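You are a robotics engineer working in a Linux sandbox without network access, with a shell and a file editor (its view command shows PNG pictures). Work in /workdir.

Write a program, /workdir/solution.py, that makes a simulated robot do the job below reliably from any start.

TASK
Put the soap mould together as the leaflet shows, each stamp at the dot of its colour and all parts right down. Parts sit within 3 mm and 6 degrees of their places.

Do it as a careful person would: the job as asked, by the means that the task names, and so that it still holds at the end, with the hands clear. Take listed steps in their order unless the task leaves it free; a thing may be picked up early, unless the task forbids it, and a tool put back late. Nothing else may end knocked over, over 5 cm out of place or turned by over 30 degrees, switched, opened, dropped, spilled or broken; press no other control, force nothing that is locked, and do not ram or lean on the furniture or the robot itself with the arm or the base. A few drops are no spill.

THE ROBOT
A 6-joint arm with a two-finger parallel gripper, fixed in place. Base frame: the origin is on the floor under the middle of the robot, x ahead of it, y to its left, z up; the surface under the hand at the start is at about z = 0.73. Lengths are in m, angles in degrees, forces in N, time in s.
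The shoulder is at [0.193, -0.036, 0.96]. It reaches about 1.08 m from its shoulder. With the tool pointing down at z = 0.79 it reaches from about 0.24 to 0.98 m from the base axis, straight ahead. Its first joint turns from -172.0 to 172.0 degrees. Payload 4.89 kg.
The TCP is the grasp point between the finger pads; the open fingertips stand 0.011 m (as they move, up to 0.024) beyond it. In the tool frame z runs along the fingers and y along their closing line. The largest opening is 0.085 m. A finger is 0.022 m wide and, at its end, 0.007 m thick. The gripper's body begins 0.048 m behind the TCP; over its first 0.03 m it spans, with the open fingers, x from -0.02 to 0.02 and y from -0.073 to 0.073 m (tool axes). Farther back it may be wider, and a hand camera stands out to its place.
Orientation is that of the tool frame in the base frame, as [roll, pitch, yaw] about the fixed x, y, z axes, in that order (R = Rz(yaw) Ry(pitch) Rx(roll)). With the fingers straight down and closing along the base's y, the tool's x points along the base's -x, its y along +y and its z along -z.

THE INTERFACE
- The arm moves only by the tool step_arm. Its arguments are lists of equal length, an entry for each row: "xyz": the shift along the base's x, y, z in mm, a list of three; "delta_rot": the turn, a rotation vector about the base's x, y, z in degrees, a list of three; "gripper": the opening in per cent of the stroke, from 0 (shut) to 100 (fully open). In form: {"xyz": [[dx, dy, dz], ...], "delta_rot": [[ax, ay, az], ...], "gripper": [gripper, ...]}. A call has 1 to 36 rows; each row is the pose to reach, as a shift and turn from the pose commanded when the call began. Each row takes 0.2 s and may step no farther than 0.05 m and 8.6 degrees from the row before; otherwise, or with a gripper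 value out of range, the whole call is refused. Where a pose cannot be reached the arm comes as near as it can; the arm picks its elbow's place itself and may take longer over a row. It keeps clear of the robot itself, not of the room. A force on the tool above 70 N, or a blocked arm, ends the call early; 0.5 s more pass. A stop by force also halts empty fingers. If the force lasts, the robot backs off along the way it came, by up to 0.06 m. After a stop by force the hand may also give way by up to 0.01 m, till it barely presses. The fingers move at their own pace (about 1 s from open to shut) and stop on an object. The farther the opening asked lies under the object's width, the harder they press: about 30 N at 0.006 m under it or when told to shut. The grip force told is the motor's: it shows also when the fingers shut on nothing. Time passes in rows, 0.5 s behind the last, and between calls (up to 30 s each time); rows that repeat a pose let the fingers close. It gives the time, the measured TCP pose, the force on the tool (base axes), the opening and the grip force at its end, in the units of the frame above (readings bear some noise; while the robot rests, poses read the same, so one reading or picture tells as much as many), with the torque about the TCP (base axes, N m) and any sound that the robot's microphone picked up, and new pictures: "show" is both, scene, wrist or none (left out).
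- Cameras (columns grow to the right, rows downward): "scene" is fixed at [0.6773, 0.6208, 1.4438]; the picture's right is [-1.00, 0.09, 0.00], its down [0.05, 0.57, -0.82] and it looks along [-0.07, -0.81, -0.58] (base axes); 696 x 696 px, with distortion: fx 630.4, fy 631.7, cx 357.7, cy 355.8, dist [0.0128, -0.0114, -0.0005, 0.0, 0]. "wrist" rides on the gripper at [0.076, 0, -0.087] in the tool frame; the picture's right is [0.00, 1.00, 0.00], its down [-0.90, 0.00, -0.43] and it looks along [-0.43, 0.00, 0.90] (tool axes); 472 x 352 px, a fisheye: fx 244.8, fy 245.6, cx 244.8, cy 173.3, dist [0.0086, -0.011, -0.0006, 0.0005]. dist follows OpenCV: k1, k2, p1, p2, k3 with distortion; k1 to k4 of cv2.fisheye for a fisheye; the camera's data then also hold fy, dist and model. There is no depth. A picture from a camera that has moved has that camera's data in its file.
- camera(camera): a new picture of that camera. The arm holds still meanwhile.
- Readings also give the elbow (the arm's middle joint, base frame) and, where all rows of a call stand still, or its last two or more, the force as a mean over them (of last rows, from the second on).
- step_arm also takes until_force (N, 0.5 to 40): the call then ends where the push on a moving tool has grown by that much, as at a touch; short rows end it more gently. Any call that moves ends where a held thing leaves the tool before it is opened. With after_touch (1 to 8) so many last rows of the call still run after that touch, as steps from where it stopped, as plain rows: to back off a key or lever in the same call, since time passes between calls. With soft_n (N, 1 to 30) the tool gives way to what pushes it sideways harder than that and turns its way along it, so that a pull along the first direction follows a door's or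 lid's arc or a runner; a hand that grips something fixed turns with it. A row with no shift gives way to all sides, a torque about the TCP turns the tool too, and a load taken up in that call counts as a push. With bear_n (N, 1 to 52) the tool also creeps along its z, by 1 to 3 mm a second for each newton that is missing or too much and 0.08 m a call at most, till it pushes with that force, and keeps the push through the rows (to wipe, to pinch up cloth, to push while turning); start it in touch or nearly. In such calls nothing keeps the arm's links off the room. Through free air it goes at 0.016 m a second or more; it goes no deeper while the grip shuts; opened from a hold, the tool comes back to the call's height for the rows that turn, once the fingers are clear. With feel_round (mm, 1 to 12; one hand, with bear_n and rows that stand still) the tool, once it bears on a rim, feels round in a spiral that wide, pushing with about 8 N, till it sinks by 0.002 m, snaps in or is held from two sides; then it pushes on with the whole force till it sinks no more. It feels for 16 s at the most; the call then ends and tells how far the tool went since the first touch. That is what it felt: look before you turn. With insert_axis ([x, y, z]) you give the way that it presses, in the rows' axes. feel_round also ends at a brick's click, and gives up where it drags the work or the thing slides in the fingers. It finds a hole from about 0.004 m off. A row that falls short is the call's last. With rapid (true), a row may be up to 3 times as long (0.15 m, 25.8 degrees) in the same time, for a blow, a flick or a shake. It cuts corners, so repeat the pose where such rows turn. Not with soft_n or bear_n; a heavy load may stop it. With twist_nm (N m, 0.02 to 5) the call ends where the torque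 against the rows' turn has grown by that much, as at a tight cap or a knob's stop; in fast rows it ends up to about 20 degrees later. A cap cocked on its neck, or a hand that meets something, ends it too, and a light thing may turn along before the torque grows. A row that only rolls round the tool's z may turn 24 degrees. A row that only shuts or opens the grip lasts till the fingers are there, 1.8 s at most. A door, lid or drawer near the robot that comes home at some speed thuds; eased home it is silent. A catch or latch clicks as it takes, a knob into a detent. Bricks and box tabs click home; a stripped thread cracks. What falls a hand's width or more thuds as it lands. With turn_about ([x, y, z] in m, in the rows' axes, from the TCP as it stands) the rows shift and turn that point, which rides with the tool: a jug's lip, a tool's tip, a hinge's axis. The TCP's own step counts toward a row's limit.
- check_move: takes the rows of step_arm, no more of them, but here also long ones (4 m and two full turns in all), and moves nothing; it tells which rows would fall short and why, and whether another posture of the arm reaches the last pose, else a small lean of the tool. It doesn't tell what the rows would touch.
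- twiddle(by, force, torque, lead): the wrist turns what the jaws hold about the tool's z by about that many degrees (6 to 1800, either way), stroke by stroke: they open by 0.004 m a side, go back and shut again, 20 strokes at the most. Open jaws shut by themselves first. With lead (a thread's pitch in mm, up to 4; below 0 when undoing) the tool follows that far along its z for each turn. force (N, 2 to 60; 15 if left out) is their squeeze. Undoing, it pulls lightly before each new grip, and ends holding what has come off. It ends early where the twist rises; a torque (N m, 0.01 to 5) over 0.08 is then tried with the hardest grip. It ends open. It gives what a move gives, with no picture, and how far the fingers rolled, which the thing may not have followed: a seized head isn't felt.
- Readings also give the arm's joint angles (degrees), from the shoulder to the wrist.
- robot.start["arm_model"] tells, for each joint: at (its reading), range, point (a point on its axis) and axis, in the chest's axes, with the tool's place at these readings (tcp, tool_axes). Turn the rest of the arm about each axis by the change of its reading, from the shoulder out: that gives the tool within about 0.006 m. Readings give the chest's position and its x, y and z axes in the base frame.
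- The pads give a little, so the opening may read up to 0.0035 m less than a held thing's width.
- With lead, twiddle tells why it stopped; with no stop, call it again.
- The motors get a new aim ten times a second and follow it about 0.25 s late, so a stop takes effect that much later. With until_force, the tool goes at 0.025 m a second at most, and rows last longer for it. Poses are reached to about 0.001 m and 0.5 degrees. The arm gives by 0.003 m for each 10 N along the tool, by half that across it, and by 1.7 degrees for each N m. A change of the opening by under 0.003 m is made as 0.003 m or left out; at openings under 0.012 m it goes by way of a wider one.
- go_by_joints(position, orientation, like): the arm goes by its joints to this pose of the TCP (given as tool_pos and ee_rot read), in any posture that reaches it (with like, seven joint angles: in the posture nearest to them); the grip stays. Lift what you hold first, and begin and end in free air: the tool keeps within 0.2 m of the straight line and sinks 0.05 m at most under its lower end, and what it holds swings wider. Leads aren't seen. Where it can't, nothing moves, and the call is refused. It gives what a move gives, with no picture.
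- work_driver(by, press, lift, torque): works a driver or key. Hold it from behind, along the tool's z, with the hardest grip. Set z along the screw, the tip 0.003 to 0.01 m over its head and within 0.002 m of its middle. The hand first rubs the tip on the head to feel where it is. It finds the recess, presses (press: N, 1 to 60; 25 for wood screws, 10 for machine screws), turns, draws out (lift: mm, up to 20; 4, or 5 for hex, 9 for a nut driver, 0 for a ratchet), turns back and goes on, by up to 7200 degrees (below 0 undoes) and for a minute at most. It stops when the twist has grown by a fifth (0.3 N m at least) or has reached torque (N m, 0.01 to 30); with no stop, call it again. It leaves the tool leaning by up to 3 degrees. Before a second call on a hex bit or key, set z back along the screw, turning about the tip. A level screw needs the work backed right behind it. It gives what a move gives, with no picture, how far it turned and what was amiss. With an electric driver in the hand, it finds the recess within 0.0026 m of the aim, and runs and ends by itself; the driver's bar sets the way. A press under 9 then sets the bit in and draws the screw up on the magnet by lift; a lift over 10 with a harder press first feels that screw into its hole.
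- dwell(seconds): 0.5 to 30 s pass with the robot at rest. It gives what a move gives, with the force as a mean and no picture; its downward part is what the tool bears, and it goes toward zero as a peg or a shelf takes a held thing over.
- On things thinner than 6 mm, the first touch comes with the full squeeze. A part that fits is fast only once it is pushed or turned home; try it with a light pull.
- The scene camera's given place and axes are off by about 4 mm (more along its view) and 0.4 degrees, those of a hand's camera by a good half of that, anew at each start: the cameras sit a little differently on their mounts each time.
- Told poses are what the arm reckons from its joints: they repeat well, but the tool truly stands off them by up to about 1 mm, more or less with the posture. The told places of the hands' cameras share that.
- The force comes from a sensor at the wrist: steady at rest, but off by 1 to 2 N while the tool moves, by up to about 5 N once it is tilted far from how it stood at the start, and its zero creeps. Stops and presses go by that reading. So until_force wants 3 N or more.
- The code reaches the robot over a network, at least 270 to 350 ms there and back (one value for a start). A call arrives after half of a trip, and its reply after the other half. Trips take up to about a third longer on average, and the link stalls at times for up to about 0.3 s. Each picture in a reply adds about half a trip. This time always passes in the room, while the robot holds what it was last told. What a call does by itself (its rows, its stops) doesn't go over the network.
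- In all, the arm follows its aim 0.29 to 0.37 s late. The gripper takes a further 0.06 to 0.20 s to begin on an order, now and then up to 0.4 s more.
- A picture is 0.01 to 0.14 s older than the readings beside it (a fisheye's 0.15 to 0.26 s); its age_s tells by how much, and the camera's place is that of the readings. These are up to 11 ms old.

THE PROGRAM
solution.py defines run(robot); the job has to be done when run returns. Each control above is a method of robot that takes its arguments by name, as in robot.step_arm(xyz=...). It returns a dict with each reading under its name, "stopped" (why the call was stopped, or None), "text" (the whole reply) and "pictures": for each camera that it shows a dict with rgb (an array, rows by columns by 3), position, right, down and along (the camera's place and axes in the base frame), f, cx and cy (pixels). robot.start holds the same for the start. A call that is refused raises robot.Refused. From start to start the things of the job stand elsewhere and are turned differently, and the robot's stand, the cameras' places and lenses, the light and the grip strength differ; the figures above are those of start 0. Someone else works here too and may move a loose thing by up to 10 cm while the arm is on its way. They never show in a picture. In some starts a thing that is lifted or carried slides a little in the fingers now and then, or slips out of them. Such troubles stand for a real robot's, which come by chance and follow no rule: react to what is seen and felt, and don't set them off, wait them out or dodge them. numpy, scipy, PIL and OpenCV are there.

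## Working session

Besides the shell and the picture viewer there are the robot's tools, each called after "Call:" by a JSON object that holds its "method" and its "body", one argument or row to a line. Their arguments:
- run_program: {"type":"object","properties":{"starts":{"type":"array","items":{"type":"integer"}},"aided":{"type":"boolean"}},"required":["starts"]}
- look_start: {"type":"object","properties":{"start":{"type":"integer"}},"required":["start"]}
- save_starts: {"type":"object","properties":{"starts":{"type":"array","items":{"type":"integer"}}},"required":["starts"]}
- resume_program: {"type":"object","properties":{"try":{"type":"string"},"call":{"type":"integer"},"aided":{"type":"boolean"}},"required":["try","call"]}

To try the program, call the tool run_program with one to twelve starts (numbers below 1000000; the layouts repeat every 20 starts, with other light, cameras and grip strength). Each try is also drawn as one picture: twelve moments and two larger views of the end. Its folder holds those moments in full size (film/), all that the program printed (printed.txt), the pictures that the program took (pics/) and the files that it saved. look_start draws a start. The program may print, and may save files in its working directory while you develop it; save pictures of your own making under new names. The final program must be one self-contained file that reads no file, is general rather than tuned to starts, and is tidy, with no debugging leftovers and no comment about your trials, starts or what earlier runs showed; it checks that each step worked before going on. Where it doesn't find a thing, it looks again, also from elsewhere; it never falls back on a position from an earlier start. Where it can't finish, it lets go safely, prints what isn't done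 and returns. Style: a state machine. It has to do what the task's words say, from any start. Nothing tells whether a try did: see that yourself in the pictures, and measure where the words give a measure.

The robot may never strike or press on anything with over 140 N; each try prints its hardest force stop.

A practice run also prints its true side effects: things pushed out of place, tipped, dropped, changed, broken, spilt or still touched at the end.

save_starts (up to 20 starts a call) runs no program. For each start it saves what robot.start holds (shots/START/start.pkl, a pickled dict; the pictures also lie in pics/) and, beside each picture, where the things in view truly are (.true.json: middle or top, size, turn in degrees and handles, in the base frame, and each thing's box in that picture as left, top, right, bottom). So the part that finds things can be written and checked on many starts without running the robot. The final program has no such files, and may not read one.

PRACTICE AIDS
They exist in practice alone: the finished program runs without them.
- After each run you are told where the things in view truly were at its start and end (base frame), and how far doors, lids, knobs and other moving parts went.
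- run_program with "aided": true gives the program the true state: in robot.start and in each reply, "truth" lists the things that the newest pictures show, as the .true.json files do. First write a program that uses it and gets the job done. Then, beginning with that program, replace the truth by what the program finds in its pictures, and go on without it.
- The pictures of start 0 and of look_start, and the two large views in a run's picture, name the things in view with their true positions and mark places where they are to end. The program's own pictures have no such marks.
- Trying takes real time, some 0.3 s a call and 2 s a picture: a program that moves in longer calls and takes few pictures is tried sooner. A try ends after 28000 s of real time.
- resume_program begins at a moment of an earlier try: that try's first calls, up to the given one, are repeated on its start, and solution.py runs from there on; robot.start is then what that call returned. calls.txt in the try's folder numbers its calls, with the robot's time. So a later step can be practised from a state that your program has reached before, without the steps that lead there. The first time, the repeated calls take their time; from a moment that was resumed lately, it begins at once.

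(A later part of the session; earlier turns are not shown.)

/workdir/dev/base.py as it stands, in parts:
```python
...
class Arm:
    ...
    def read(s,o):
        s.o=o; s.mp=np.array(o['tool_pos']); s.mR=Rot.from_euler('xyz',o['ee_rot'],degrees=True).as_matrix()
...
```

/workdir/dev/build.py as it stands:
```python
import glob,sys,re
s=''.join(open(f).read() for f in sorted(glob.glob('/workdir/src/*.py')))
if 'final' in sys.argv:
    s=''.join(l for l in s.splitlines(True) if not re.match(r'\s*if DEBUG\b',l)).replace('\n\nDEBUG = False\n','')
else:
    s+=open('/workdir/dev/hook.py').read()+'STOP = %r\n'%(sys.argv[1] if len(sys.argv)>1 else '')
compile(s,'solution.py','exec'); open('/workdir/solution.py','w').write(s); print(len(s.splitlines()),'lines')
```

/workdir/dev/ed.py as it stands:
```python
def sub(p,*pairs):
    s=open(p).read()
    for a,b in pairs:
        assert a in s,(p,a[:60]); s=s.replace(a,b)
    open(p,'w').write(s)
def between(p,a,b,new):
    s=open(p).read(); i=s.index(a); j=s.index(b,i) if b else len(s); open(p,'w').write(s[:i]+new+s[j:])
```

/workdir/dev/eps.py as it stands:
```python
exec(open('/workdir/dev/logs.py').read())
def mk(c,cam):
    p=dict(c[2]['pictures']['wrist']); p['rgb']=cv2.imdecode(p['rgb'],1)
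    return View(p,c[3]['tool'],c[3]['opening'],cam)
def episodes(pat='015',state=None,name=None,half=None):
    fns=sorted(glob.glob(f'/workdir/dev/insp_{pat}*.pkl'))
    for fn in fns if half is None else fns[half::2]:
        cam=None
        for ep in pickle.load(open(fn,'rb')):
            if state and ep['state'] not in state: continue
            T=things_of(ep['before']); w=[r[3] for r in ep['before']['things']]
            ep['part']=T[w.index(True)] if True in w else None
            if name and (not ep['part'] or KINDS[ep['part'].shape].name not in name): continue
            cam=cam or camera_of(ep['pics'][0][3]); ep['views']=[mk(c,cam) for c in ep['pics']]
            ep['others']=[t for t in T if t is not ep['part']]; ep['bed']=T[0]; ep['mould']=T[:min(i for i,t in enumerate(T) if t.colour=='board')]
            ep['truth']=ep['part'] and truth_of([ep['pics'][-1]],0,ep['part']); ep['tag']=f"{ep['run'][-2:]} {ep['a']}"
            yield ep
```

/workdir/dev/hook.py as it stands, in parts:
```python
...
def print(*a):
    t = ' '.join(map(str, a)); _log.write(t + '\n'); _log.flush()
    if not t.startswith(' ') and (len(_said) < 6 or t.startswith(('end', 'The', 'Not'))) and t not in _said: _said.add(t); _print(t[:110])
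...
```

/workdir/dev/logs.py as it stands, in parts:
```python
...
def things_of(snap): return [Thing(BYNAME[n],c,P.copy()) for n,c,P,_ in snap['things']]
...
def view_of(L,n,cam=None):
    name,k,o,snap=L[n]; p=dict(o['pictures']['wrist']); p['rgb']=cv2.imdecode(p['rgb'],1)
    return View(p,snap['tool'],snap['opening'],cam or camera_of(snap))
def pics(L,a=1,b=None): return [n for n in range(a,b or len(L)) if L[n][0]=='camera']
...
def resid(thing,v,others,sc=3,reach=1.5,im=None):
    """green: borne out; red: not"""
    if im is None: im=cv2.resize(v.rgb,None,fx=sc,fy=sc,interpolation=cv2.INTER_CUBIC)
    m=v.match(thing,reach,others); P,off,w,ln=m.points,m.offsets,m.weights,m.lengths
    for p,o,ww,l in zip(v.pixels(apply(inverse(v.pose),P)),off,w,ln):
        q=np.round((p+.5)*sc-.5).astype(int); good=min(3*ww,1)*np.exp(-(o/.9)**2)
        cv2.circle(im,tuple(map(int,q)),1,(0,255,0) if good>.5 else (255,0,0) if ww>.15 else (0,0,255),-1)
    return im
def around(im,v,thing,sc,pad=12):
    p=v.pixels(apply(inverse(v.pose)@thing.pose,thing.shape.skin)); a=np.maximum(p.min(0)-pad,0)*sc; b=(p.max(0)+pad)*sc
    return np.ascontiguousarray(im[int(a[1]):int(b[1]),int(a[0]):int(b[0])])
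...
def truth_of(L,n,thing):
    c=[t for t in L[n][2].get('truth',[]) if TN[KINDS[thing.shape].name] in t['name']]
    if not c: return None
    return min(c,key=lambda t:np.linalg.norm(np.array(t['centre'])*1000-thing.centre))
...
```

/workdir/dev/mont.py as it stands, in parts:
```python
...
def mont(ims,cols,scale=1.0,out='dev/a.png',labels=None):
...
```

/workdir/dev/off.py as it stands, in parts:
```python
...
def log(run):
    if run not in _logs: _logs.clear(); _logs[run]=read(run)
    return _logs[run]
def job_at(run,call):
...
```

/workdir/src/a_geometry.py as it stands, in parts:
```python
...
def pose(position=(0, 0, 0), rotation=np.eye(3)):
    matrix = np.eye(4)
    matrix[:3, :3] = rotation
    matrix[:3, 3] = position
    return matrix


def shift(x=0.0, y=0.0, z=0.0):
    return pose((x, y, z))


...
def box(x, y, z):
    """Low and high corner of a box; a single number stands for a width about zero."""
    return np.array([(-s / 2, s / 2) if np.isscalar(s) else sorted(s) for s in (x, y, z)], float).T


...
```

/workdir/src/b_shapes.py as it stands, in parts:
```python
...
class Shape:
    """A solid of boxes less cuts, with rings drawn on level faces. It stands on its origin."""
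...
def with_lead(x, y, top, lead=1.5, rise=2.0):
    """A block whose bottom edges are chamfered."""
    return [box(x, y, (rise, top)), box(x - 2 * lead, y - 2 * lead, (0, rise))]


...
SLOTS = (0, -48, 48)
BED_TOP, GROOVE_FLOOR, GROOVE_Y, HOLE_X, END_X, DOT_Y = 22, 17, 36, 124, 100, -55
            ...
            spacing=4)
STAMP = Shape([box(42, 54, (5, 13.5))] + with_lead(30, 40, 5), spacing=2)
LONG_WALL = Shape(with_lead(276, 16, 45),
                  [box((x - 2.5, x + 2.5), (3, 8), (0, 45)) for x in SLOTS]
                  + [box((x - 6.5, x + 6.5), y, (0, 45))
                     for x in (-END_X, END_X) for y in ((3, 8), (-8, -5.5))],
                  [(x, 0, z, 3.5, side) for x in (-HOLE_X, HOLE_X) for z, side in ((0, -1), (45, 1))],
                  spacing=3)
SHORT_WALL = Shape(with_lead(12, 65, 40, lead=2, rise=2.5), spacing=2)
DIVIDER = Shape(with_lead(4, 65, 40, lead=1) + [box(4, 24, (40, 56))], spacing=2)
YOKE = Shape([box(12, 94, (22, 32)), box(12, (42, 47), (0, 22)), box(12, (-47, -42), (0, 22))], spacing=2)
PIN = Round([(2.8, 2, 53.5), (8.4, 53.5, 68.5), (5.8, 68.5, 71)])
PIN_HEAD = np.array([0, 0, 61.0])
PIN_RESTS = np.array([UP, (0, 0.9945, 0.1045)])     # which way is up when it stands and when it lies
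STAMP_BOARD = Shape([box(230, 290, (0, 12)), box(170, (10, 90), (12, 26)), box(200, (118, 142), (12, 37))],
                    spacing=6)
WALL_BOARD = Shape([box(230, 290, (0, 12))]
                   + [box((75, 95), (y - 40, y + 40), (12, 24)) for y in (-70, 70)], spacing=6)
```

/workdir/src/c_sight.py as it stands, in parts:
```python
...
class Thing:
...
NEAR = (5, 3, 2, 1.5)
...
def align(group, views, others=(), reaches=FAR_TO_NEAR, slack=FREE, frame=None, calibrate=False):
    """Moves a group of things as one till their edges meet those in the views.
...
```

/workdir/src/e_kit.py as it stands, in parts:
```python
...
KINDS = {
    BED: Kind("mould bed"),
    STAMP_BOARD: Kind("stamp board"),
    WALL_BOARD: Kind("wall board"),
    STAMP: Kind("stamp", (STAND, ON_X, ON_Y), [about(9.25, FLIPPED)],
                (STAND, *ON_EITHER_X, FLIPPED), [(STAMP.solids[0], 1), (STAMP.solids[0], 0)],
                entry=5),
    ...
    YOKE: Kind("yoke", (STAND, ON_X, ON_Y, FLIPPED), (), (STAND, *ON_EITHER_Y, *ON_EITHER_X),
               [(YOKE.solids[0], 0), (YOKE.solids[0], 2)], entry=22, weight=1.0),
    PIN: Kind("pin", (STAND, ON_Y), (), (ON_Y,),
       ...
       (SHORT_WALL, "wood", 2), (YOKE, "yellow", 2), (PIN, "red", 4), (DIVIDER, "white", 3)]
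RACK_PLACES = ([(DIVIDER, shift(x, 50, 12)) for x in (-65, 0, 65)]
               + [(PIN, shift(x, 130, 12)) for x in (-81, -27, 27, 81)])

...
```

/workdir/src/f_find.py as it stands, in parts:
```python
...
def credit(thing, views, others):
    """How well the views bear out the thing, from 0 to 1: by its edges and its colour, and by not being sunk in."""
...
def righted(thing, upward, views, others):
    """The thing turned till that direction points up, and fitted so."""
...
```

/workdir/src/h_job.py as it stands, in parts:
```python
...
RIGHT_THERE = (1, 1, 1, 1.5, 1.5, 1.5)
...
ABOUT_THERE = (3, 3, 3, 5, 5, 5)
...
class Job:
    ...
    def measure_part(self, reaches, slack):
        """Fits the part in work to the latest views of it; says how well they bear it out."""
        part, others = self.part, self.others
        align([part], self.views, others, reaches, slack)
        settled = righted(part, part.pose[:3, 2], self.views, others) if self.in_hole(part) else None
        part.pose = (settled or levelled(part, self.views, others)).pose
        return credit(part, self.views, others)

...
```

```bash
cd /workdir && cat > /tmp/e4.py <<'EOF'
exec(open('/workdir/dev/ed.py').read())
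sub('/workdir/src/b_shapes.py',
("""STAMP_BOARD = Shape([box(230, 290, (0, 12)), box(170, (10, 90), (12, 26)), box(200, (118, 142), (12, 37))],
                    spacing=6)
WALL_BOARD = Shape([box(230, 290, (0, 12))]
                   + [box((75, 95), (y - 40, y + 40), (12, 24)) for y in (-70, 70)], spacing=6)""",
"""BOARD_TOP = 12
PLATE = box(230, 290, (0, BOARD_TOP))
STAMP_BOARD = Shape([PLATE, box(170, (10, 90), (BOARD_TOP, 26)), box(200, (118, 142), (BOARD_TOP, 37))], spacing=6)
WALL_BOARD = Shape([PLATE] + [box((75, 95), (y - 40, y + 40), (BOARD_TOP, 24)) for y in (-70, 70)], spacing=6)"""))
sub('/workdir/src/e_kit.py',("shift(x, 50, 12)","shift(x, 50, BOARD_TOP)"),("shift(x, 130, 12)","shift(x, 130, BOARD_TOP)"))
EOF
python3 /tmp/e4.py && python3 dev/build.py && ls -la runs/020_start72 && cat > dev/t_near.py <<'EOF'
import sys
exec(open('dev/off.py').read())
def tilt(q):
    up=max(np.vstack([np.eye(3),-np.eye(3)])@q.pose[:3,:3].T,key=lambda w:w[2]); return np.degrees(np.arccos(min(up[2],1)))
for run in sorted(r for r in os.listdir('runs') if r[:3]=='020' and r!='020_start60')[int(sys.argv[1])::2]:
    L=log(run)
    marks=[(l.split()[1],int(l.split()[3])) for l in open(f'runs/{run}/log.txt') if l.startswith(' >')]; n=0;t0=time.time()
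    for (s0,a),(s1,b),(_,c) in zip(marks,marks[1:],marks[2:]):
        if (s0,s1)!=('inspect','pick'): continue
        job=job_at(run,b); p=job.part
        if p.shape is PIN: continue
        job.views=[view_of(L,k,job.camera) for k in pics(L,a+1,b+1)]; ns=pics(L,b+1,c+1)
        tr=truth_of(L,pics(L,a+1,b+1)[-1],p)
        if not tr or len(ns)<2: continue
        tt=min(tr['tilt']%90,90-tr['tilt']%90); C=np.array(tr['centre'])*1000
        if np.linalg.norm(C-p.centre)>12: continue
        job.measure_part((1.5,),RIGHT_THERE); seq=[tilt(p)]
        for k in ns:
            job.views.append(view_of(L,k,job.camera)); job.measure_part((3,2,1.5),RIGHT_THERE); seq.append(tilt(p))
        o=next(t for t,r in zip(things_of(L[c][3]),L[c][3]['things']) if r[3]); n+=1
        if abs(seq[-1]-tt)>1.5 or abs(tilt(o)-tt)>1.5 or np.ptp(seq)>2: print(run[-2:],b,p.name,'true',tt,'old %.1f'%tilt(o),'new',np.round(seq,1),'err %.1f %.1f'%(np.linalg.norm(o.centre-C),np.linalg.norm(p.centre-C)))
    print(run,n,round(time.time()-t0),'s')
EOF
(python3 dev/t_near.py 0 & python3 dev/t_near.py 1; wait) 2>&1 | tail -50
```

```text
2295 lines
total 78152
drwxr-xr-x  2 agent agent     4096 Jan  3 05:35 .
drwxr-xr-x 70 agent agent     4096 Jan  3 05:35 ..
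-rw-r--r--  1 agent agent    15132 Jan  1  1970 calls.txt
-rw-r--r--  1 agent agent  1244724 Jan  1  1970 film.png
-rw-r--r--  1 agent agent    21745 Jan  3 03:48 log.txt
-rw-r--r--  1 agent agent 30147045 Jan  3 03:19 log0.pkl
-rw-r--r--  1 agent agent 30031862 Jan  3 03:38 log1.pkl
-rw-r--r--  1 agent agent 14585819 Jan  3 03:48 log2.pkl
-rw-r--r--  1 agent agent      229 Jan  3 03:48 printed.txt
-rw-r--r--  1 agent agent   116824 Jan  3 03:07 solution.py
-rw-r--r--  1 agent agent  3840582 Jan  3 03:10 table.pkl
020_start64 17 42 s
70 139 pink stamp true 29 old 31.8 new [32.3 32.3 31.8] err 0.7 0.7
020_start70 15 39 s
020_start74 16 41 s
020_start78 15 45 s
52 144 pink stamp true 10 old 8.7 new [11.   8.8  8.7] err 0.5 0.5
020_start52 19 52 s
020_start67 13 33 s
72 135 pink stamp true 10 old 0.0 new [3.1 3.6 8.1] err 1.1 0.6
72 192 green stamp true 33 old 34.8 new [34.1 34.3 34.8] err 0.6 0.6
020_start72 17 46 s
76 561 yoke true 0 old 9.4 new [ 0.  10.5  0. ] err 1.5 1.1
020_start76 14 42 s
79 602 yoke true 0 old 4.1 new [0. 0. 0.] err 3.1 1.6
020_start79 16 33 s
```

```bash
cd /workdir && cat > dev/t_76.py <<'EOF'
exec(open('dev/off.py').read())
run='020_start76'; L=log(run); job=job_at(run,561); p=job.part; O=job.others
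ns=pics(L,558,570); print(ns); V=[view_of(L,n,job.camera) for n in ns][:4]
l=righted(p,p.pose[:3,2],V,O)
for x in (l,p): print(x.centre,x.pose[2,:3],[round(credit(x,[v],O),2) for v in V])
print(truth_of(L,ns[0],p))
mont([around(resid(x,v,O,4),v,l,4) for x in (l,p) for v in V],4)
EOF
python3 dev/t_76.py
```

```text
[559, 561, 565, 567]
[ 866.96 -410.37  746.3 ] [-0. -0.  1.] [np.float64(0.38), np.float64(0.44), np.float64(0.33), np.float64(0.22)]
[ 869.22 -409.67  746.29] [-0.18 -0.02  0.98] [np.float64(0.74), np.float64(0.66), np.float64(0.26), np.float64(0.13)]
{'name': 'brass yoke', 'centre': [0.868, -0.41, 0.746], 'size': [0.012, 0.094, 0.032], 'yaw': -174.0, 'tilt': 0, 'foot_top_z': [0.73, 0.762]}
```

View /workdir/dev/a.png

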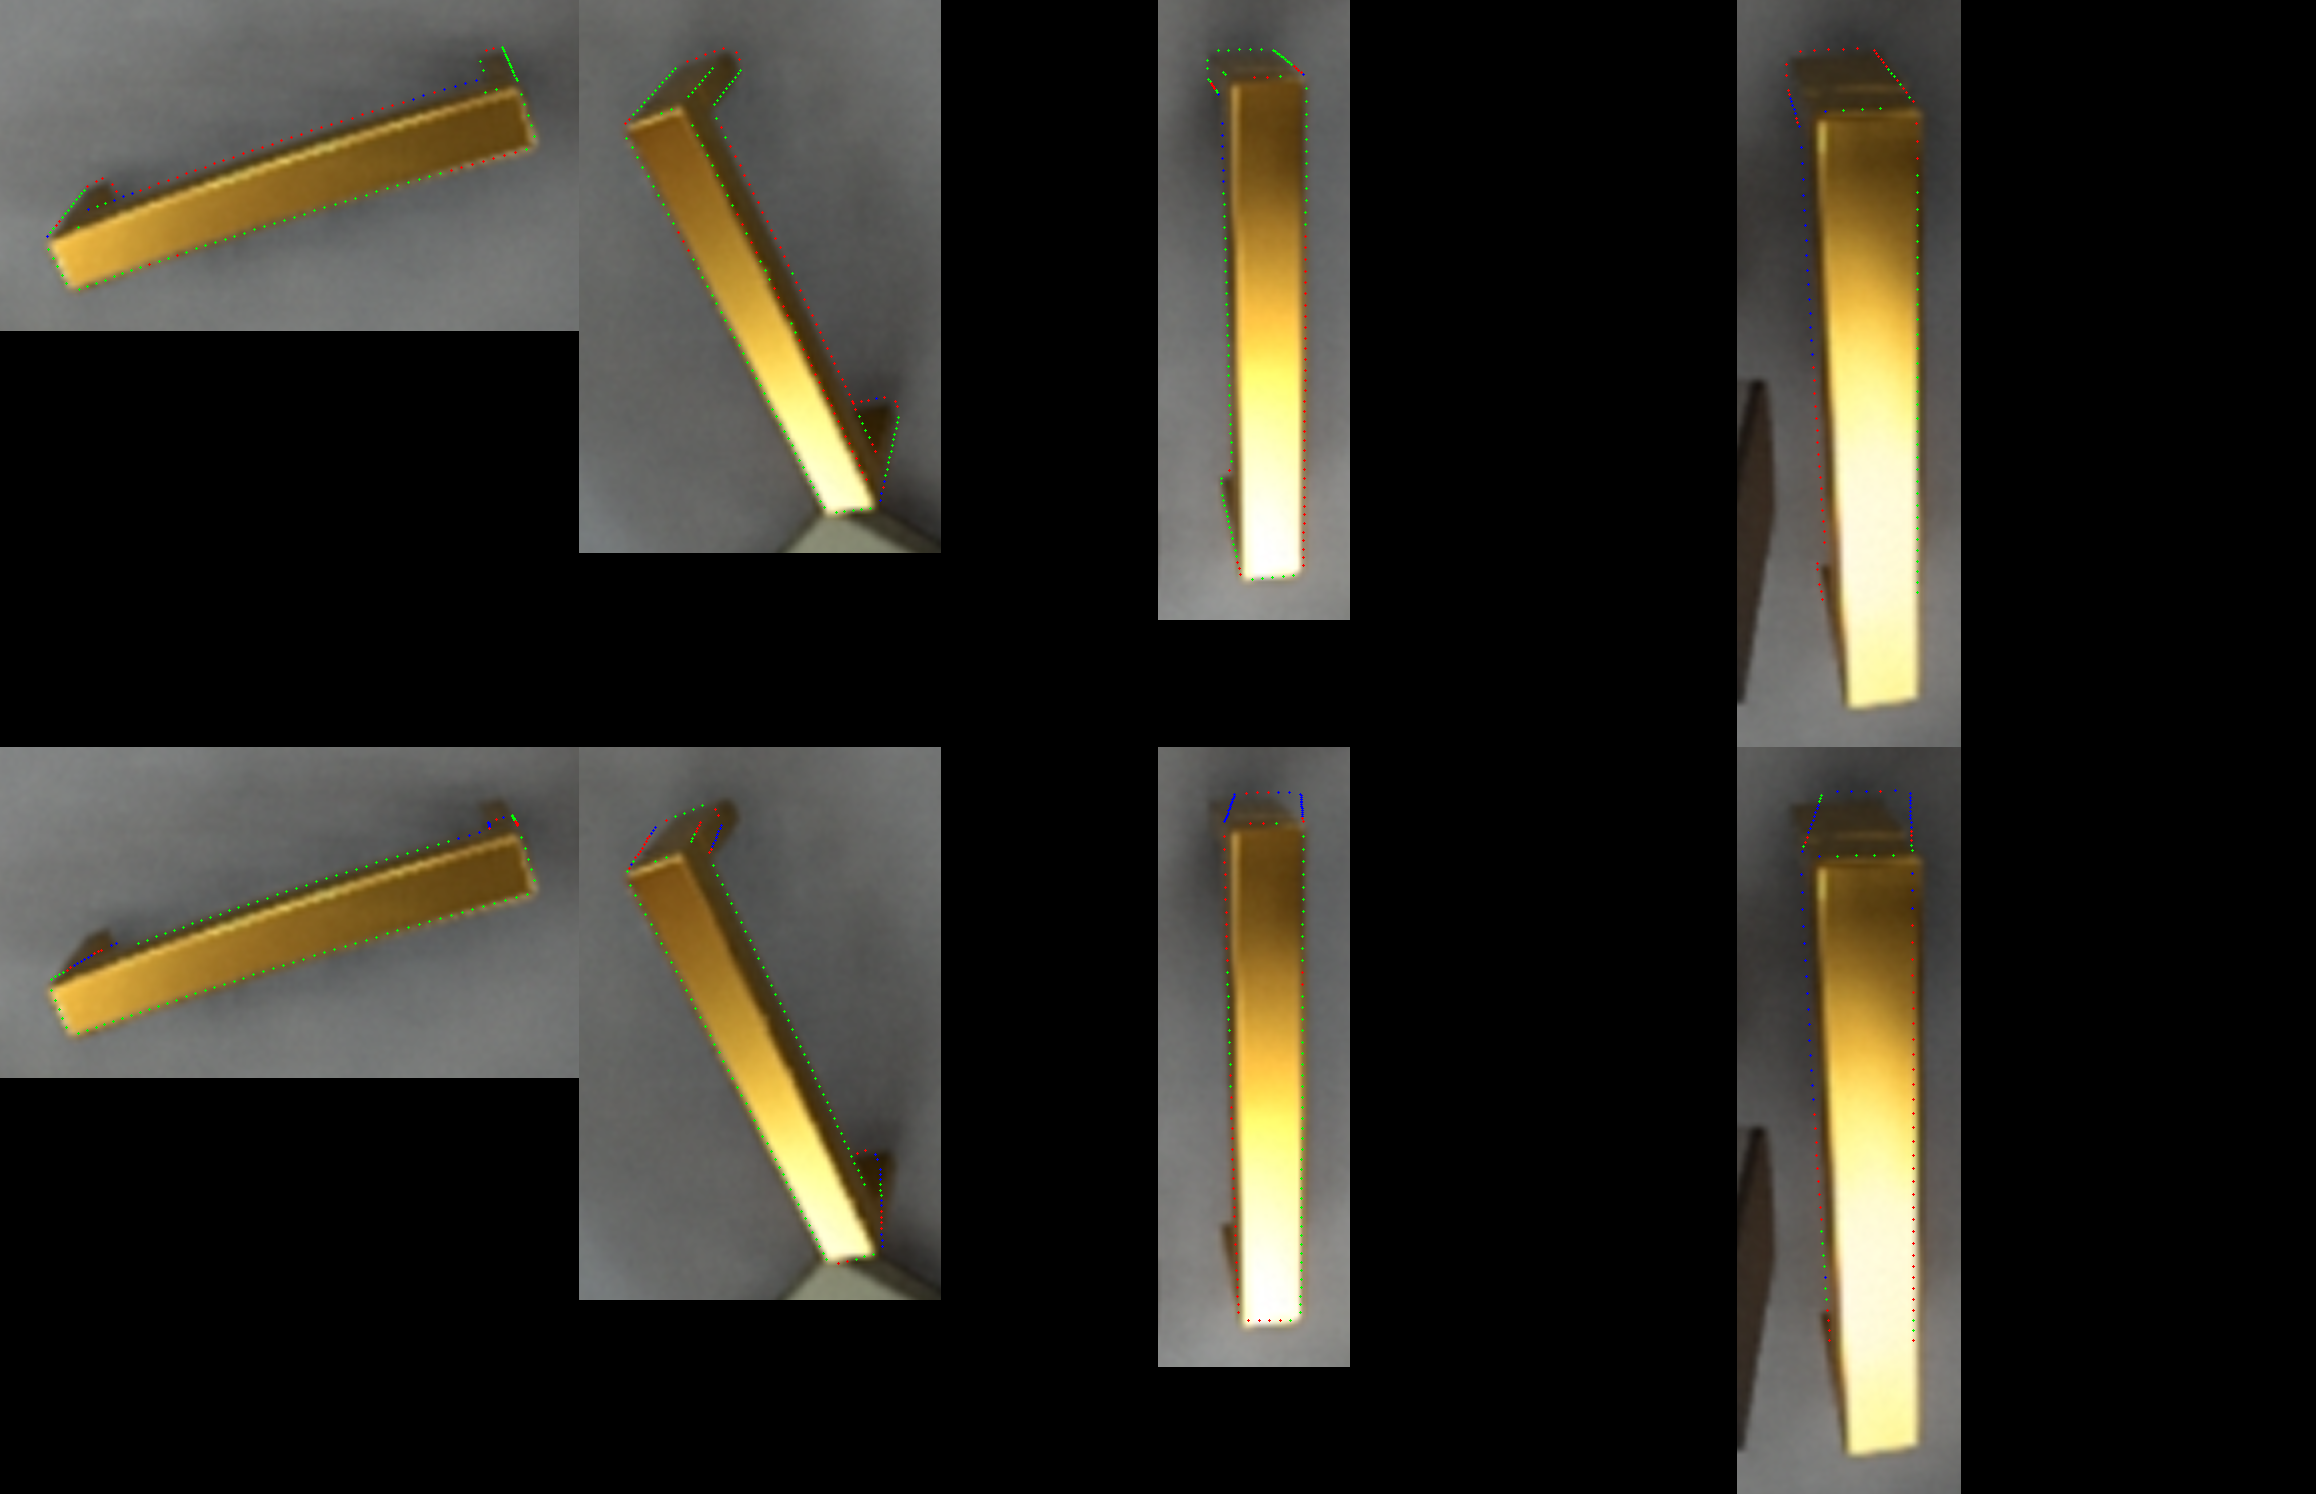

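```bash
cd /workdir && sed -n 1,112p src/b_shapes.py && cat > dev/t_yoke.py <<'EOF'
exec(open('dev/eps.py').read())
E=[ep for pat in('015','020') for ep in episodes(pat,state=('inspect',),name=('yoke',)) if ep['truth'] and len(ep['views'])>=2 and np.linalg.norm(np.array(ep['truth']['centre'])*1000-ep['part'].centre)<12]
print(len(E))
def yoke(w=12,lo=22,l=94,leg=5,lw=12,top=32,foot=0,lead=0):
    bar=[box(w,l,(lo+lead,top))]+([box(w-2*lead,l,(lo,lo+lead))] if lead else [])
    return Shape(bar+[box(lw,(l/2-leg,l/2),(foot,lo+lead)),box(lw,(-l/2,leg-l/2),(foot,lo+lead))],spacing=2)
for kw in ({},dict(w=11.4,lw=11.4),dict(lo=23),dict(lo=24),dict(lo=25),dict(lead=1.5),dict(lo=24,foot=1.5),dict(lo=24,foot=1.5,w=11.5,lw=11.5),dict(lo=24,foot=1.5,leg=4),dict(lo=24,foot=1.5,l=93.4)):
    S=yoke(**kw); KINDS[S]=KINDS[YOKE]; c=[];er=[];te=[]
    for ep in E:
        V=ep['views'][:2];O=ep['others'];tr=ep['truth']; q=Thing(S,'yellow',ep['part'].pose)
        align([q],V,O,(8,6,*NEAR),ABOUT_THERE)
        up=max(np.vstack([np.eye(3),-np.eye(3)])@q.pose[:3,:3].T,key=lambda w:w[2]); tt=min(tr['tilt']%90,90-tr['tilt']%90)
        if tt==0: q=righted(q,up,V,O)
        c.append(credit(q,V,O)); align([q],V,O,NEAR)
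        up=max(np.vstack([np.eye(3),-np.eye(3)])@q.pose[:3,:3].T,key=lambda w:w[2]); te.append(abs(np.degrees(np.arccos(min(up[2],1)))-tt))
        er.append(q.centre-np.array(tr['centre'])*1000)
    print(kw,'credit %.3f'%np.mean(c),'err',np.abs(er).mean(0).round(2),'dz %.2f'%np.mean(er,0)[2],'tilt err %.2f max %.1f'%(np.mean(te),np.max(te)))
EOF
python3 dev/t_yoke.py
```

```text
# ---------------------------------------------------------------- shapes

def grid(bounds, spacing):
    """Evenly spread points in a box, half a step in from its sides."""
    counts = np.maximum(np.round((bounds[1] - bounds[0]) / spacing), 1).astype(int)
    shares = np.stack(np.meshgrid(*[(np.arange(n) + 0.5) / n for n in counts], indexing="ij"), -1)
    return bounds[0] + shares.reshape(-1, 3) * (bounds[1] - bounds[0])


def screened(points, eye, boxes):
    """Which points have one of the boxes between them and the eye."""
    ray = eye - points
    ray[abs(ray) < 1e-9] = 1e-9
    low, high = ((boxes[None, :, end] - points[:, None]) / ray[:, None] for end in (0, 1))
    enter, leave = np.minimum(low, high).max(2), np.maximum(low, high).min(2)
    return ((leave > np.maximum(enter, 0)) & (enter < 1)).any(1)


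def circle(x, y, z, radius, spacing):
    """Points on a level circle, and their outward directions."""
    angles = np.linspace(0, 2 * np.pi, max(12, int(2 * np.pi * radius / spacing)), endpoint=False)
    radial = np.c_[np.cos(angles), np.sin(angles), 0 * angles]
    return (x, y, z) + radius * radial, radial


class Shape:
    """A solid of boxes less cuts, with rings drawn on level faces. It stands on its origin."""

    def __init__(self, solids, cuts=(), rings=(), spacing=2.5):
        self.solids, self.spacing = np.array(solids), spacing
        self.bounds = np.array([self.solids[:, 0].min(0), self.solids[:, 1].max(0)])
        self.centre, self.size = self.bounds.mean(0), self.bounds[1] - self.bounds[0]
        every = np.array(list(solids) + list(cuts))
        ticks = [np.unique(np.clip(every[:, :, a], *self.bounds[:, a])) for a in range(3)]
        middles = np.stack(np.meshgrid(*[(t[1:] + t[:-1]) / 2 for t in ticks], indexing="ij"), -1)
        inside = np.array([np.all((middles > b[0]) & (middles < b[1]), -1) for b in every])
        cells = inside[:len(solids)].any(0) & ~inside[len(solids):].any(0)
        self.boxes = self._merge(cells, ticks)
        lines = list(self._lines(cells, ticks, spacing))
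        for x, y, z, radius, side in rings:
            points, radial = circle(x, y, z, radius, spacing)
            lines.append((points, np.cross(UP, radial), side * UP, side * UP))
        self.lines = self._table(lines)
        self.skin, self.normals = self.surface(self.solids, 0.05, 2 * spacing)
        self.halo = self.surface(self.solids, 5, 2 * spacing)[0]

    @staticmethod
    def _merge(cells, ticks):
        left, boxes = cells.copy(), []
        while left.any():
            low = np.argwhere(left)[0]
            high = low + 1
            for axis in range(3):
                while high[axis] < left.shape[axis]:
                    high[axis] += 1
                    if not cells[tuple(map(slice, low, high))].all():
                        high[axis] -= 1
                        break
            left[tuple(map(slice, low, high))] = False
            boxes.append([[t[i] for t, i in zip(ticks, end)] for end in (low, high)])
        return np.array(boxes)

    @staticmethod
    def _lines(cells, ticks, spacing):
        """The convex edges: their points, direction and the normals of both faces."""
        axes = np.eye(3)
        for axis, a, b in ((0, 1, 2), (1, 2, 0), (2, 0, 1)):
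            padded = np.pad(cells, 1).transpose(axis, a, b)
            for i, j in np.ndindex(len(ticks[a]), len(ticks[b])):
                around = padded[:, i:i + 2, j:j + 2]
                convex = around.sum((1, 2)) == 1
                for start, end in np.flatnonzero(np.diff(convex.astype(int))).reshape(-1, 2):
                    ends = np.zeros((2, 3))
                    ends[:, axis] = ticks[axis][[start, end]] + (1, -1)
                    ends[:, a], ends[:, b] = ticks[a][i], ticks[b][j]
                    signs = 1 - 2 * np.argwhere(around[start + 1])[0]
                    if ends[1, axis] > ends[0, axis]:
                        yield grid(ends, spacing), axes[axis], signs[0] * axes[a], signs[1] * axes[b]

    @staticmethod
    def _table(lines):
        """Point, direction, first normal, second normal and line number of every edge sample."""
        return [np.concatenate(column) for column in zip(*(
            [*np.broadcast_arrays(*line), np.full(len(line[0]), number)]
            for number, line in enumerate(lines)))]

    @staticmethod
    def surface(solids, grow, spacing):
        """Points on the outside of boxes that have grown by so much, and their normals."""
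        grown, patches = solids + [[-grow], [grow]], []
        for solid, axis, end in itertools.product(grown, range(3), (0, 1)):
            face = solid.copy()
            face[:, axis] = solid[end, axis]
            if np.sort(face[1] - face[0])[1] > 3:
                patches.append(np.broadcast_arrays(grid(face, spacing), np.eye(3)[axis] * (2 * end - 1)))
        points, normals = np.concatenate(patches, 1)
        buried = np.all((points[:, None] > grown[:, 0] + 0.01) & (points[:, None] < grown[:, 1] - 0.01), 2).any(1)
        return points[~buried], normals[~buried]

    def lines_from(self, eye):
        return self.lines

    def edges(self, eye):
        """The edge samples that the eye sees: point, direction, outward, on the outline, line number."""
        points, along, first, second, numbers = self.lines_from(eye)
        facing = sum((np.sum(normal * (eye - points), 1) > 0) * 1 for normal in (first, second))
        outward = first + second
        seen = np.flatnonzero(facing > 0)
        seen = seen[~screened(points[seen] + 0.03 * outward[seen], eye, self.boxes)]
        return points[seen], along[seen], outward[seen], facing[seen] == 1, numbers[seen]
52
{} credit 0.571 err [0.5  0.56 0.65] dz -0.26 tilt err 1.55 max 10.2
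{'w': 11.4, 'lw': 11.4} credit 0.624 err [0.44 0.5  0.46] dz -0.01 tilt err 1.36 max 7.0
{'lo': 23} credit 0.630 err [0.46 0.55 0.6 ] dz -0.37 tilt err 1.36 max 11.9
{'lo': 24} credit 0.634 err [0.39 0.47 0.63] dz -0.49 tilt err 1.33 max 6.8
{'lo': 25} credit 0.606 err [0.42 0.49 0.72] dz -0.56 tilt err 1.65 max 8.6
{'lead': 1.5} credit 0.643 err [0.4  0.46 0.63] dz -0.46 tilt err 0.97 max 5.3
{'lo': 24, 'foot': 1.5} credit 0.656 err [0.41 0.35 0.38] dz 0.06 tilt err 1.30 max 6.3
{'lo': 24, 'foot': 1.5, 'w': 11.5, 'lw': 11.5} credit 0.661 err [0.42 0.32 0.47] dz 0.23 tilt err 1.06 max 6.5
{'lo': 24, 'foot': 1.5, 'leg': 4} credit 0.648 err [0.42 0.42 0.4 ] dz -0.02 tilt err 1.61 max 9.1
{'lo': 24, 'foot': 1.5, 'l': 93.4} credit 0.654 err [0.41 0.33 0.46] dz 0.21 tilt err 1.33 max 7.2
```

```bash
cd /workdir && python3 - <<'EOF'
s=open('dev/t_yoke.py').read()
a=s.index('def yoke'); b=s.index('    S=yoke')
s=s[:a]+'''def yoke(w=12,l=94,lead=1.5,rise=1.5,fl=0,fr=2,top=32):
    bar=[box(w,l,(22+rise,top)),box(w-2*lead,l,(22,22+rise))]
    legs=[b+(0,y,0) for y in(l/2-2.5,2.5-l/2) for b in (with_lead(w,5,22+rise,fl,fr) if fl else [box(w,5,(0,22+rise))])]
    return Shape(bar+legs,spacing=2)
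for kw in (dict(fl=1.5),dict(fl=1.5,w=11.6,l=93.6),dict(fl=1,fr=1.5,w=11.6,l=93.6),dict(fl=1,fr=1.5,lead=1,rise=1.5),dict(fl=1,fr=1.5,lead=1,rise=1.5,w=11.6,l=93.6),dict(fl=1.5,rise=2),dict(fl=1.5,lead=2,rise=2.5),dict(w=11.6,l=93.6)):
'''+s[b:]
open('dev/t_yoke.py','w').write(s)
EOF
python3 dev/t_yoke.py
```

```text
52
{'fl': 1.5} credit 0.670 err [0.4  0.47 0.6 ] dz -0.43 tilt err 0.94 max 5.4
{'fl': 1.5, 'w': 11.6, 'l': 93.6} credit 0.696 err [0.39 0.41 0.58] dz -0.19 tilt err 0.84 max 3.4
{'fl': 1, 'fr': 1.5, 'w': 11.6, 'l': 93.6} credit 0.690 err [0.39 0.41 0.57] dz -0.21 tilt err 0.88 max 3.7
{'fl': 1, 'fr': 1.5, 'lead': 1, 'rise': 1.5} credit 0.660 err [0.4  0.46 0.6 ] dz -0.43 tilt err 1.00 max 5.0
{'fl': 1, 'fr': 1.5, 'lead': 1, 'rise': 1.5, 'w': 11.6, 'l': 93.6} credit 0.690 err [0.39 0.41 0.57] dz -0.20 tilt err 0.92 max 3.7
{'fl': 1.5, 'rise': 2} credit 0.676 err [0.41 0.47 0.64] dz -0.47 tilt err 1.14 max 9.0
{'fl': 1.5, 'lead': 2, 'rise': 2.5} credit 0.660 err [0.38 0.42 0.72] dz -0.56 tilt err 0.97 max 6.6
{'w': 11.6, 'l': 93.6} credit 0.670 err [0.39 0.42 0.56] dz -0.21 tilt err 0.99 max 3.7
```

```bash
cd /workdir && cat > /tmp/e5.py <<'EOF'
exec(open('/workdir/dev/ed.py').read())
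sub('/workdir/src/b_shapes.py',
("""YOKE = Shape([box(12, 94, (22, 32)), box(12, (42, 47), (0, 22)), box(12, (-47, -42), (0, 22))], spacing=2)
""","""YOKE = Shape([box(11.6, 93.6, (23.5, 32)), box(8.6, 93.6, (22, 23.5))]
             + [block + (0, y, 0) for y in (-44.3, 44.3) for block in with_lead(11.6, 5, 23.5)], spacing=2)
"""))
sub('/workdir/src/e_kit.py',("[(YOKE.solids[0], 0), (YOKE.solids[0], 2)]","[(box(12, 94, (22, 32)), axis) for axis in (0, 2)]"))
EOF
python3 /tmp/e5.py && python3 dev/build.py && cat > dev/t_model.py <<'EOF'
import sys
exec(open('dev/eps.py').read())
print(YOKE.boxes.shape, len(YOKE.lines[0]), np.unique(YOKE.solids[:,:,1]))
def stamp(s=0,top=13.5,lo=5,ch=0): return Shape([box(42-s,54-s,(lo+ch,top))]+([box(42-s-2*ch,54-s-2*ch,(lo,lo+ch))] if ch else [])+with_lead(30,40,lo),spacing=2)
def short(s=0,top=40,lead=2,rise=2.5): return Shape(with_lead(12-s,65-s,top,lead=lead,rise=rise),spacing=2)
def long(s=0,top=45,lead=1.5,rise=2): return Shape(with_lead(276-s,16-s,top,lead,rise),[box((x-2.5,x+2.5),(3,8),(0,45)) for x in SLOTS]+[box((x-6.5,x+6.5),y,(0,45)) for x in(-END_X,END_X) for y in((3,8),(-8,-5.5))],[(x,0,z,3.5,side) for x in(-HOLE_X,HOLE_X) for z,side in((0,-1),(top,1))],spacing=3)
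def yk(): return YOKE
tests=[('stamp',STAMP,stamp,({},dict(s=.4),dict(s=.8),dict(ch=1),dict(s=.4,ch=1),dict(lo=6),dict(top=14,lo=6,s=.4))),('yoke',YOKE,yk,({},)),('short wall',SHORT_WALL,short,({},dict(s=.4),dict(s=.8),dict(s=.4,top=39.7),dict(s=.4,lead=1.5,rise=2))),('long wall',LONG_WALL,long,({},dict(s=.4),dict(s=.8),dict(s=.4,top=44.7),dict(s=.4,lead=2,rise=2.5)))]
for name,S0,mk_,kws in tests[int(sys.argv[1])*2:][:2]:
  E=[ep for pat in('020',) for ep in episodes(pat,state=('inspect',),name=(name,)) if ep['truth'] and len(ep['views'])>=2 and np.linalg.norm(np.array(ep['truth']['centre'])*1000-ep['part'].centre)<12]
  print(name,len(E))
  for kw in kws:
    S=mk_(**kw); KINDS[S]=KINDS[S0]; c=[];er=[];te=[]
    for ep in E:
        V=ep['views'][:2];O=ep['others'];tr=ep['truth']; A=ep['after']; q=Thing(S,ep['part'].colour,next((t[2] for t in A['things'] if t[3]),ep['part'].pose))
        if np.linalg.norm(q.centre-ep['part'].centre)>12: continue
        align([q],V,O,NEAR,ABOUT_THERE)
        up=max(np.vstack([np.eye(3),-np.eye(3)])@q.pose[:3,:3].T,key=lambda w:w[2]); tt=min(tr['tilt']%90,90-tr['tilt']%90)
        if tt==0: q=righted(q,up,V,O)
        c.append(credit(q,V,O)); align([q],V,O,NEAR)
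        up=max(np.vstack([np.eye(3),-np.eye(3)])@q.pose[:3,:3].T,key=lambda w:w[2]); te.append(abs(np.degrees(np.arccos(min(up[2],1)))-tt))
        er.append(q.centre-np.array(tr['centre'])*1000)
    print(' ',name,kw,'credit %.3f'%np.mean(c),'err',np.abs(er).mean(0).round(2),'dz %.2f'%np.mean(er,0)[2],'tilt err %.2f max %.1f'%(np.mean(te),np.max(te)))
EOF
python3 dev/t_model.py 0 > /tmp/m0 2>&1 & python3 dev/t_model.py 1 > /tmp/m1 2>&1; wait; cat /tmp/m0 /tmp/m1
```

```text
2296 lines
(6, 2, 3) 402 [-46.8 -45.3 -43.3 -41.8  41.8  43.3  45.3  46.8]
stamp 50
  stamp {} credit 0.791 err [0.42 0.42 0.36] dz 0.02 tilt err 0.90 max 3.3
  stamp {'s': 0.4} credit 0.836 err [0.41 0.4  0.47] dz 0.30 tilt err 0.65 max 2.9
  stamp {'s': 0.8} credit 0.836 err [0.44 0.38 0.68] dz 0.62 tilt err 1.00 max 8.8
  stamp {'ch': 1} credit 0.806 err [0.41 0.4  0.37] dz -0.00 tilt err 0.75 max 2.5
  stamp {'s': 0.4, 'ch': 1} credit 0.828 err [0.42 0.38 0.44] dz 0.25 tilt err 0.62 max 2.6
  stamp {'lo': 6} credit 0.805 err [0.41 0.4  0.37] dz 0.00 tilt err 0.74 max 2.5
  stamp {'top': 14, 'lo': 6, 's': 0.4} credit 0.839 err [0.42 0.38 0.4 ] dz 0.05 tilt err 0.58 max 2.7
yoke 21
  yoke {} credit 0.733 err [0.44 0.39 0.54] dz -0.38 tilt err 0.90 max 3.4
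(6, 2, 3) 402 [-46.8 -45.3 -43.3 -41.8  41.8  43.3  45.3  46.8]
short wall 24
  short wall {} credit 0.758 err [0.49 0.45 0.61] dz -0.18 tilt err 0.46 max 2.2
  short wall {'s': 0.4} credit 0.742 err [0.49 0.47 0.67] dz 0.09 tilt err 1.08 max 12.0
  short wall {'s': 0.8} credit 0.665 err [0.5  0.46 0.75] dz 0.21 tilt err 0.88 max 2.6
  short wall {'s': 0.4, 'top': 39.7} credit 0.739 err [0.5  0.48 0.71] dz 0.22 tilt err 1.10 max 12.5
  short wall {'s': 0.4, 'lead': 1.5, 'rise': 2} credit 0.750 err [0.46 0.44 0.57] dz 0.07 tilt err 0.57 max 1.6
long wall 24
  long wall {} credit 0.752 err [0.23 0.29 0.38] dz 0.21 tilt err 0.25 max 1.0
  long wall {'s': 0.4} credit 0.742 err [0.24 0.26 0.41] dz 0.35 tilt err 0.24 max 0.6
  long wall {'s': 0.8} credit 0.679 err [0.26 0.27 0.5 ] dz 0.46 tilt err 0.35 max 0.8
  long wall {'s': 0.4, 'top': 44.7} credit 0.735 err [0.24 0.26 0.5 ] dz 0.45 tilt err 0.26 max 0.8
  long wall {'s': 0.4, 'lead': 2, 'rise': 2.5} credit 0.730 err [0.25 0.25 0.39] dz 0.33 tilt err 0.39 max 1.4
```

```bash
cd /workdir && cat > /tmp/e6.py <<'EOF'
exec(open('/workdir/dev/ed.py').read())
sub('/workdir/src/b_shapes.py',("Shape([box(42, 54, (5, 13.5))] + with_lead(30, 40, 5), spacing=2)","Shape([box(41.6, 53.6, (6, 14))] + with_lead(30, 40, 6), spacing=2)"))
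sub('/workdir/src/e_kit.py',("[(STAMP.solids[0], 1), (STAMP.solids[0], 0)],","[(box(42, 54, (5.5, 14)), axis) for axis in (1, 0)],"))
EOF
python3 /tmp/e6.py && python3 dev/build.py; cat dev/st.sh; bash dev/st.sh runs/020_start64/log.txt 400 | head -30; echo; bash dev/st.sh runs/020_start52/log.txt 400 | head -16; sed -n '/^def story/,$p' dev/logs.py
```

```text
2296 lines
#!/bin/bash
# compact view of a log: states on one line per part.  st.sh RUN [width] [grep]
grep -v '^    [a-z]' runs/$1/log.txt | sed -E 's/(\.[0-9][0-9])[0-9]+/\1/g; s/-0\. /0 /g; s/-0\.\]/0]/g; s/ 0\.\]/ 0]/g; s/\. / /g; s/\b0\./\./g; s/stopped in row ([0-9]+):.*/row\1/' | awk '/^ > /{ if($2=="choose"){printf "\n"}; printf "[%s %s]", substr($2,1,4), $4; if($2=="inspect"){printf "%s %s",$11,substr($12,1,1)}; next} {sub(/^ +/,""); gsub(/ +/," "); printf " %s", $0}' | sed 's/\[ /[/g; s/ \]/]/g' | grep -E "${3:-.}" | cut -c1-${2:-900}; echo



def story(L,a,b,text=False):
    for n in range(a,b):
        name,k,o,snap=L[n]
        if name=='camera':
            p=part_at(L,n); t=p and truth_of(L,n,p)
            if t: print(n,snap['state'][:4],'pic est',p.centre.round(1),'tilt',round(np.degrees(np.arccos(p.pose[2,2])),1),'yaw',round(heading(p.pose)),'| true-est',(np.array(t['centre'])*1000-p.centre).round(1),'tilt',t['tilt'],'yaw',t['yaw'])
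        elif snap['state'] not in('survey',):
            opts={x:y for x,y in k.items() if x not in('xyz','delta_rot','gripper')}
            print(n,snap['state'][:4],len(k['xyz']),np.round(k['xyz'][-1],1),opts or '','->',(np.array(o['tool_pos'])*1000-snap['tool'][:3,3]).round(1),'F',o['ft_force'],'op',round(o['opening']*1000,1),(o['stopped'] or '')[:(300 if text else 25)], *([l for l in o['text'].splitlines() if not any(l.startswith(x) for x in ('clock','tool_pos','ee_rot','ft_force','moment','opening','gripper_f','joint','elbow','chest','stopped'))] if text else []))grep: runs/runs/020_start64/log.txt/log.txt: No such file or directory
grep: runs/runs/020_start52/log.txt/log.txt: No such file or directory
```

```bash
cd /workdir && bash dev/st.sh 020_start64 600 | head -9; echo; bash dev/st.sh 020_start52 600 yellow; echo;  bash dev/st.sh 020_start72 700 green
```

```text
[find 0] bed .79[cali 2] cal [.71 .6 .7] 1.0 [.07 -1.81 -.53] [111 114 120.][surv 8] bed .77 [0 .3 -.1] found 2 17
[choo 32] costs [2.4 2.4 2.4 2.2][insp 32]pink s inspect .78 [269 -551 749.] [0 0 1.] plan 2.2 seat lean [0 0] [pick 36] near [.72 .96] near [.79 .96] grip 42.0 42.0 [.4 -.3 .1 -.3 .3 -.2][lift 43][carr 45][line 48] bed .8 [.1 .1 .1] bed .73 [-.1 -.1 0][inse 52] bed .78 [-.3 -.1 0] in .4 [0 -.4 0][veri 57] bed .78 [.1 .3 -.1] sits .88 [.55 0 .02] rival .89 [.54 .25 .07] col .95
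[choo 64] costs [2.4 2.4 2.4][insp 64]green s inspect .88 [421 -460 749.] [0 0 1.] plan 2.4 seat lean [0 0] [pick 68] near [.76 1] near [.64 1] grip 54.0 54.0 [-.3 0 0 0 0 -.1][lift 75][carr 77][line 80] bed .79 [.2 -.5 .1] line_up: the green stamp slipped out of the fingers[reco 83][surv 84] bed .69 [-.2 .3 0] found 2 17
[choo 109] costs [3.9 -97.6 2.5][insp 109]green s bed .77 [.1 -.3 0] sits .27 [.39 0 .02] rival .76 [10.89 8.91 11.49] col .75 inspect .75 [686 -397 758.] [-.2 .01 .98] sits .27 [.39 0 .02] rival .77 [11.07 9.55 11.81] col .75 plan 2.4 seat lean [12 0] [pick 113] near [.82 .98] near [.81 1] grip 54.0 54.5 [-.5 .7 1 .2 -.5 .3][lift 120] lift: the green stamp slipped out of the fingers[reco 123][surv 123] bed .69 [-.2 .2 .1] found 2 17
[choo 148] costs [2.5 -97.4 99][insp 148]green s bed .78 [.1 -.3 0] inspect .78 [661 -420 760.] [.03 -.07 1] plan 2.7 seat lean [5 0] [pick 152] near [.43 .98] near [.91 1] grip 54.0 54.0 [-.3 .2 .2 -.1 -.3 .5][lift 160][carr 162][line 165] bed .82 [.1 -.1 -.1] bed .79 [.2 .1 0][inse 169] bed .74 [.1 -.1 0] in .1 [-.2 .6 -.3][veri 174] bed .76 [-.3 -.2 .1] sits .81 [.27 0 .37] rival .82 [.31 .4 .75] col .96
[choo 181] costs [4.1 2.4][insp 181]yellow s inspect .76 [438 -529 749.] [0 0 1.] plan 2.4 seat lean [0 0] [pick 185] near [.75 1] near [.72 1] grip 54.0 54.0 [0 -.3 .3 .3 -.2 .1][lift 192][carr 194] carry: the yellow stamp slipped out of the fingers[reco 197][surv 197] bed .74 [-.3 .6 0] found 2 17
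[choo 222] costs [4.5 26.8][insp 222]purple s inspect .79 [338 -683 743.] [.07 .29 .95] plan 3.8 seat lean [18 0] [pick 226] near [.74 1] near [.43 1] grip 54.0 54.0 [0 .1 .5 -.4 -.9 -.2][lift 234][carr 236][line 239] bed .78 [.2 -.4 -.1] bed .74 [0 -.2 0][inse 243] bed .76 [0 -.2 0] in .7 [-.1 -.3 .3][veri 248] bed .78 [.1 -.1 .1] sits .86 [.41 0 .06] rival .87 [.49 .31 .46] col 1.0
[choo 255] costs [26.3][insp 255]yellow s inspect .86 [530 -481 755.] [-.33 .47 -.82] plan 26.6 TABLE lean [35 45.] [pick 259] near [.83 1] near [.73 1] grip 54.0 54.0 [-.9 0 -.2 0 .6 .1][lift 267][carr 269][set_ 272] down 1.1[insp 277]yellow s POOR .26 inspect .88 [547 -317 736.] [0 0 1.] inspect: the yellow stamp has been moved[reco 287][surv 287] bed .77 [-.2 .7 0] found 2 17
[choo 311] costs [2.2][insp 311]yellow s inspect .91 [548 -317 737.] [0 0 1.] plan 2.2 seat lean [0 0] [pick 315] near [.93 1] near [.91 1] grip 54.0 54.0 [.2 .2 -.1 -.2 0 -.1][lift 323][carr 325][line 328] bed .78 [0 -.4 0] bed .78 [.1 0 0][inse 332] bed .78 [0 .1 0] in .2 [-.3 -.7 0][veri 337] bed .8 [-.2 -.2 0] sits .9 [.6 0 .09] rival .92 [.75 .28 .21] col 1.0

[choo 68] costs [7.2 2.4 3.2][insp 68]yellow s inspect .75 [465 -574 750.] [0 0 1.] plan 2.4 seat lean [0 0] [pick 72] near [.67 1] near [.48 1] grip 54.0 .0 [.1 .2 .7 .2 -.3 .1] pick: the fingers did not close on the yellow stamp[reco 81][surv 82] bed .75 [-.2 .4 0] found 2 17
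[choo 107] costs [7.4 2.5 3.3][insp 107]yellow s inspect .74 [468 -572 749.] [0 0 1.] plan 2.5 seat lean [0 0] [pick 111] near [.82 1] near [.77 1] grip 54.0 54.1 [.3 .4 -.2 -.1 .3 .1][lift 119][carr 121][line 124] bed .8 [.3 -.6 0] bed .86 [.2 -.1 0][inse 128] bed .83 [0 -.1 0] in 1.0 [-.4 .2 -.2][veri 133] bed .78 [-.6 .2 0] sits .93 [.29 0 .13] rival .9 [.31 .43 .3] col 1.0


[choo 188] costs [7.1][insp 188]green s inspect .86 [379 -496 746.] [0 -.56 .83] plan 7.0 TABLE lean [34 0] [pick 192] near [.73 1] near [.68 1] grip 42.0 42.0 [.2 .4 .1 .3 .6 .4][lift 200][carr 202][set_ 206] HELD 1.5 [0 0 -.3 0 -9 0] down 5.2[insp 211]green s inspect .76 [613 -338 737.] [0 0 1.] plan 2.2 seat lean [0 0] [pick 217] near [.85 1] near [.65 1] grip 54.0 54.1 [-.3 -.3 .1 -.4 -.2 -.5][lift 225][carr 227][line 230] bed .84 [.2 -.4 0] bed .86 [-.1 -.1 0][inse 234] bed .83 [.2 0 -.1] in 4.8 [1.2 .7 -.2] bed .83 [.1 .1 0] in -.3 [-.5 .4 0][veri 242] bed .84 [-.4 -.2 -.1] sits .8 [.32 0 .14] rival .81 [.49 .36 .29] col .98
```

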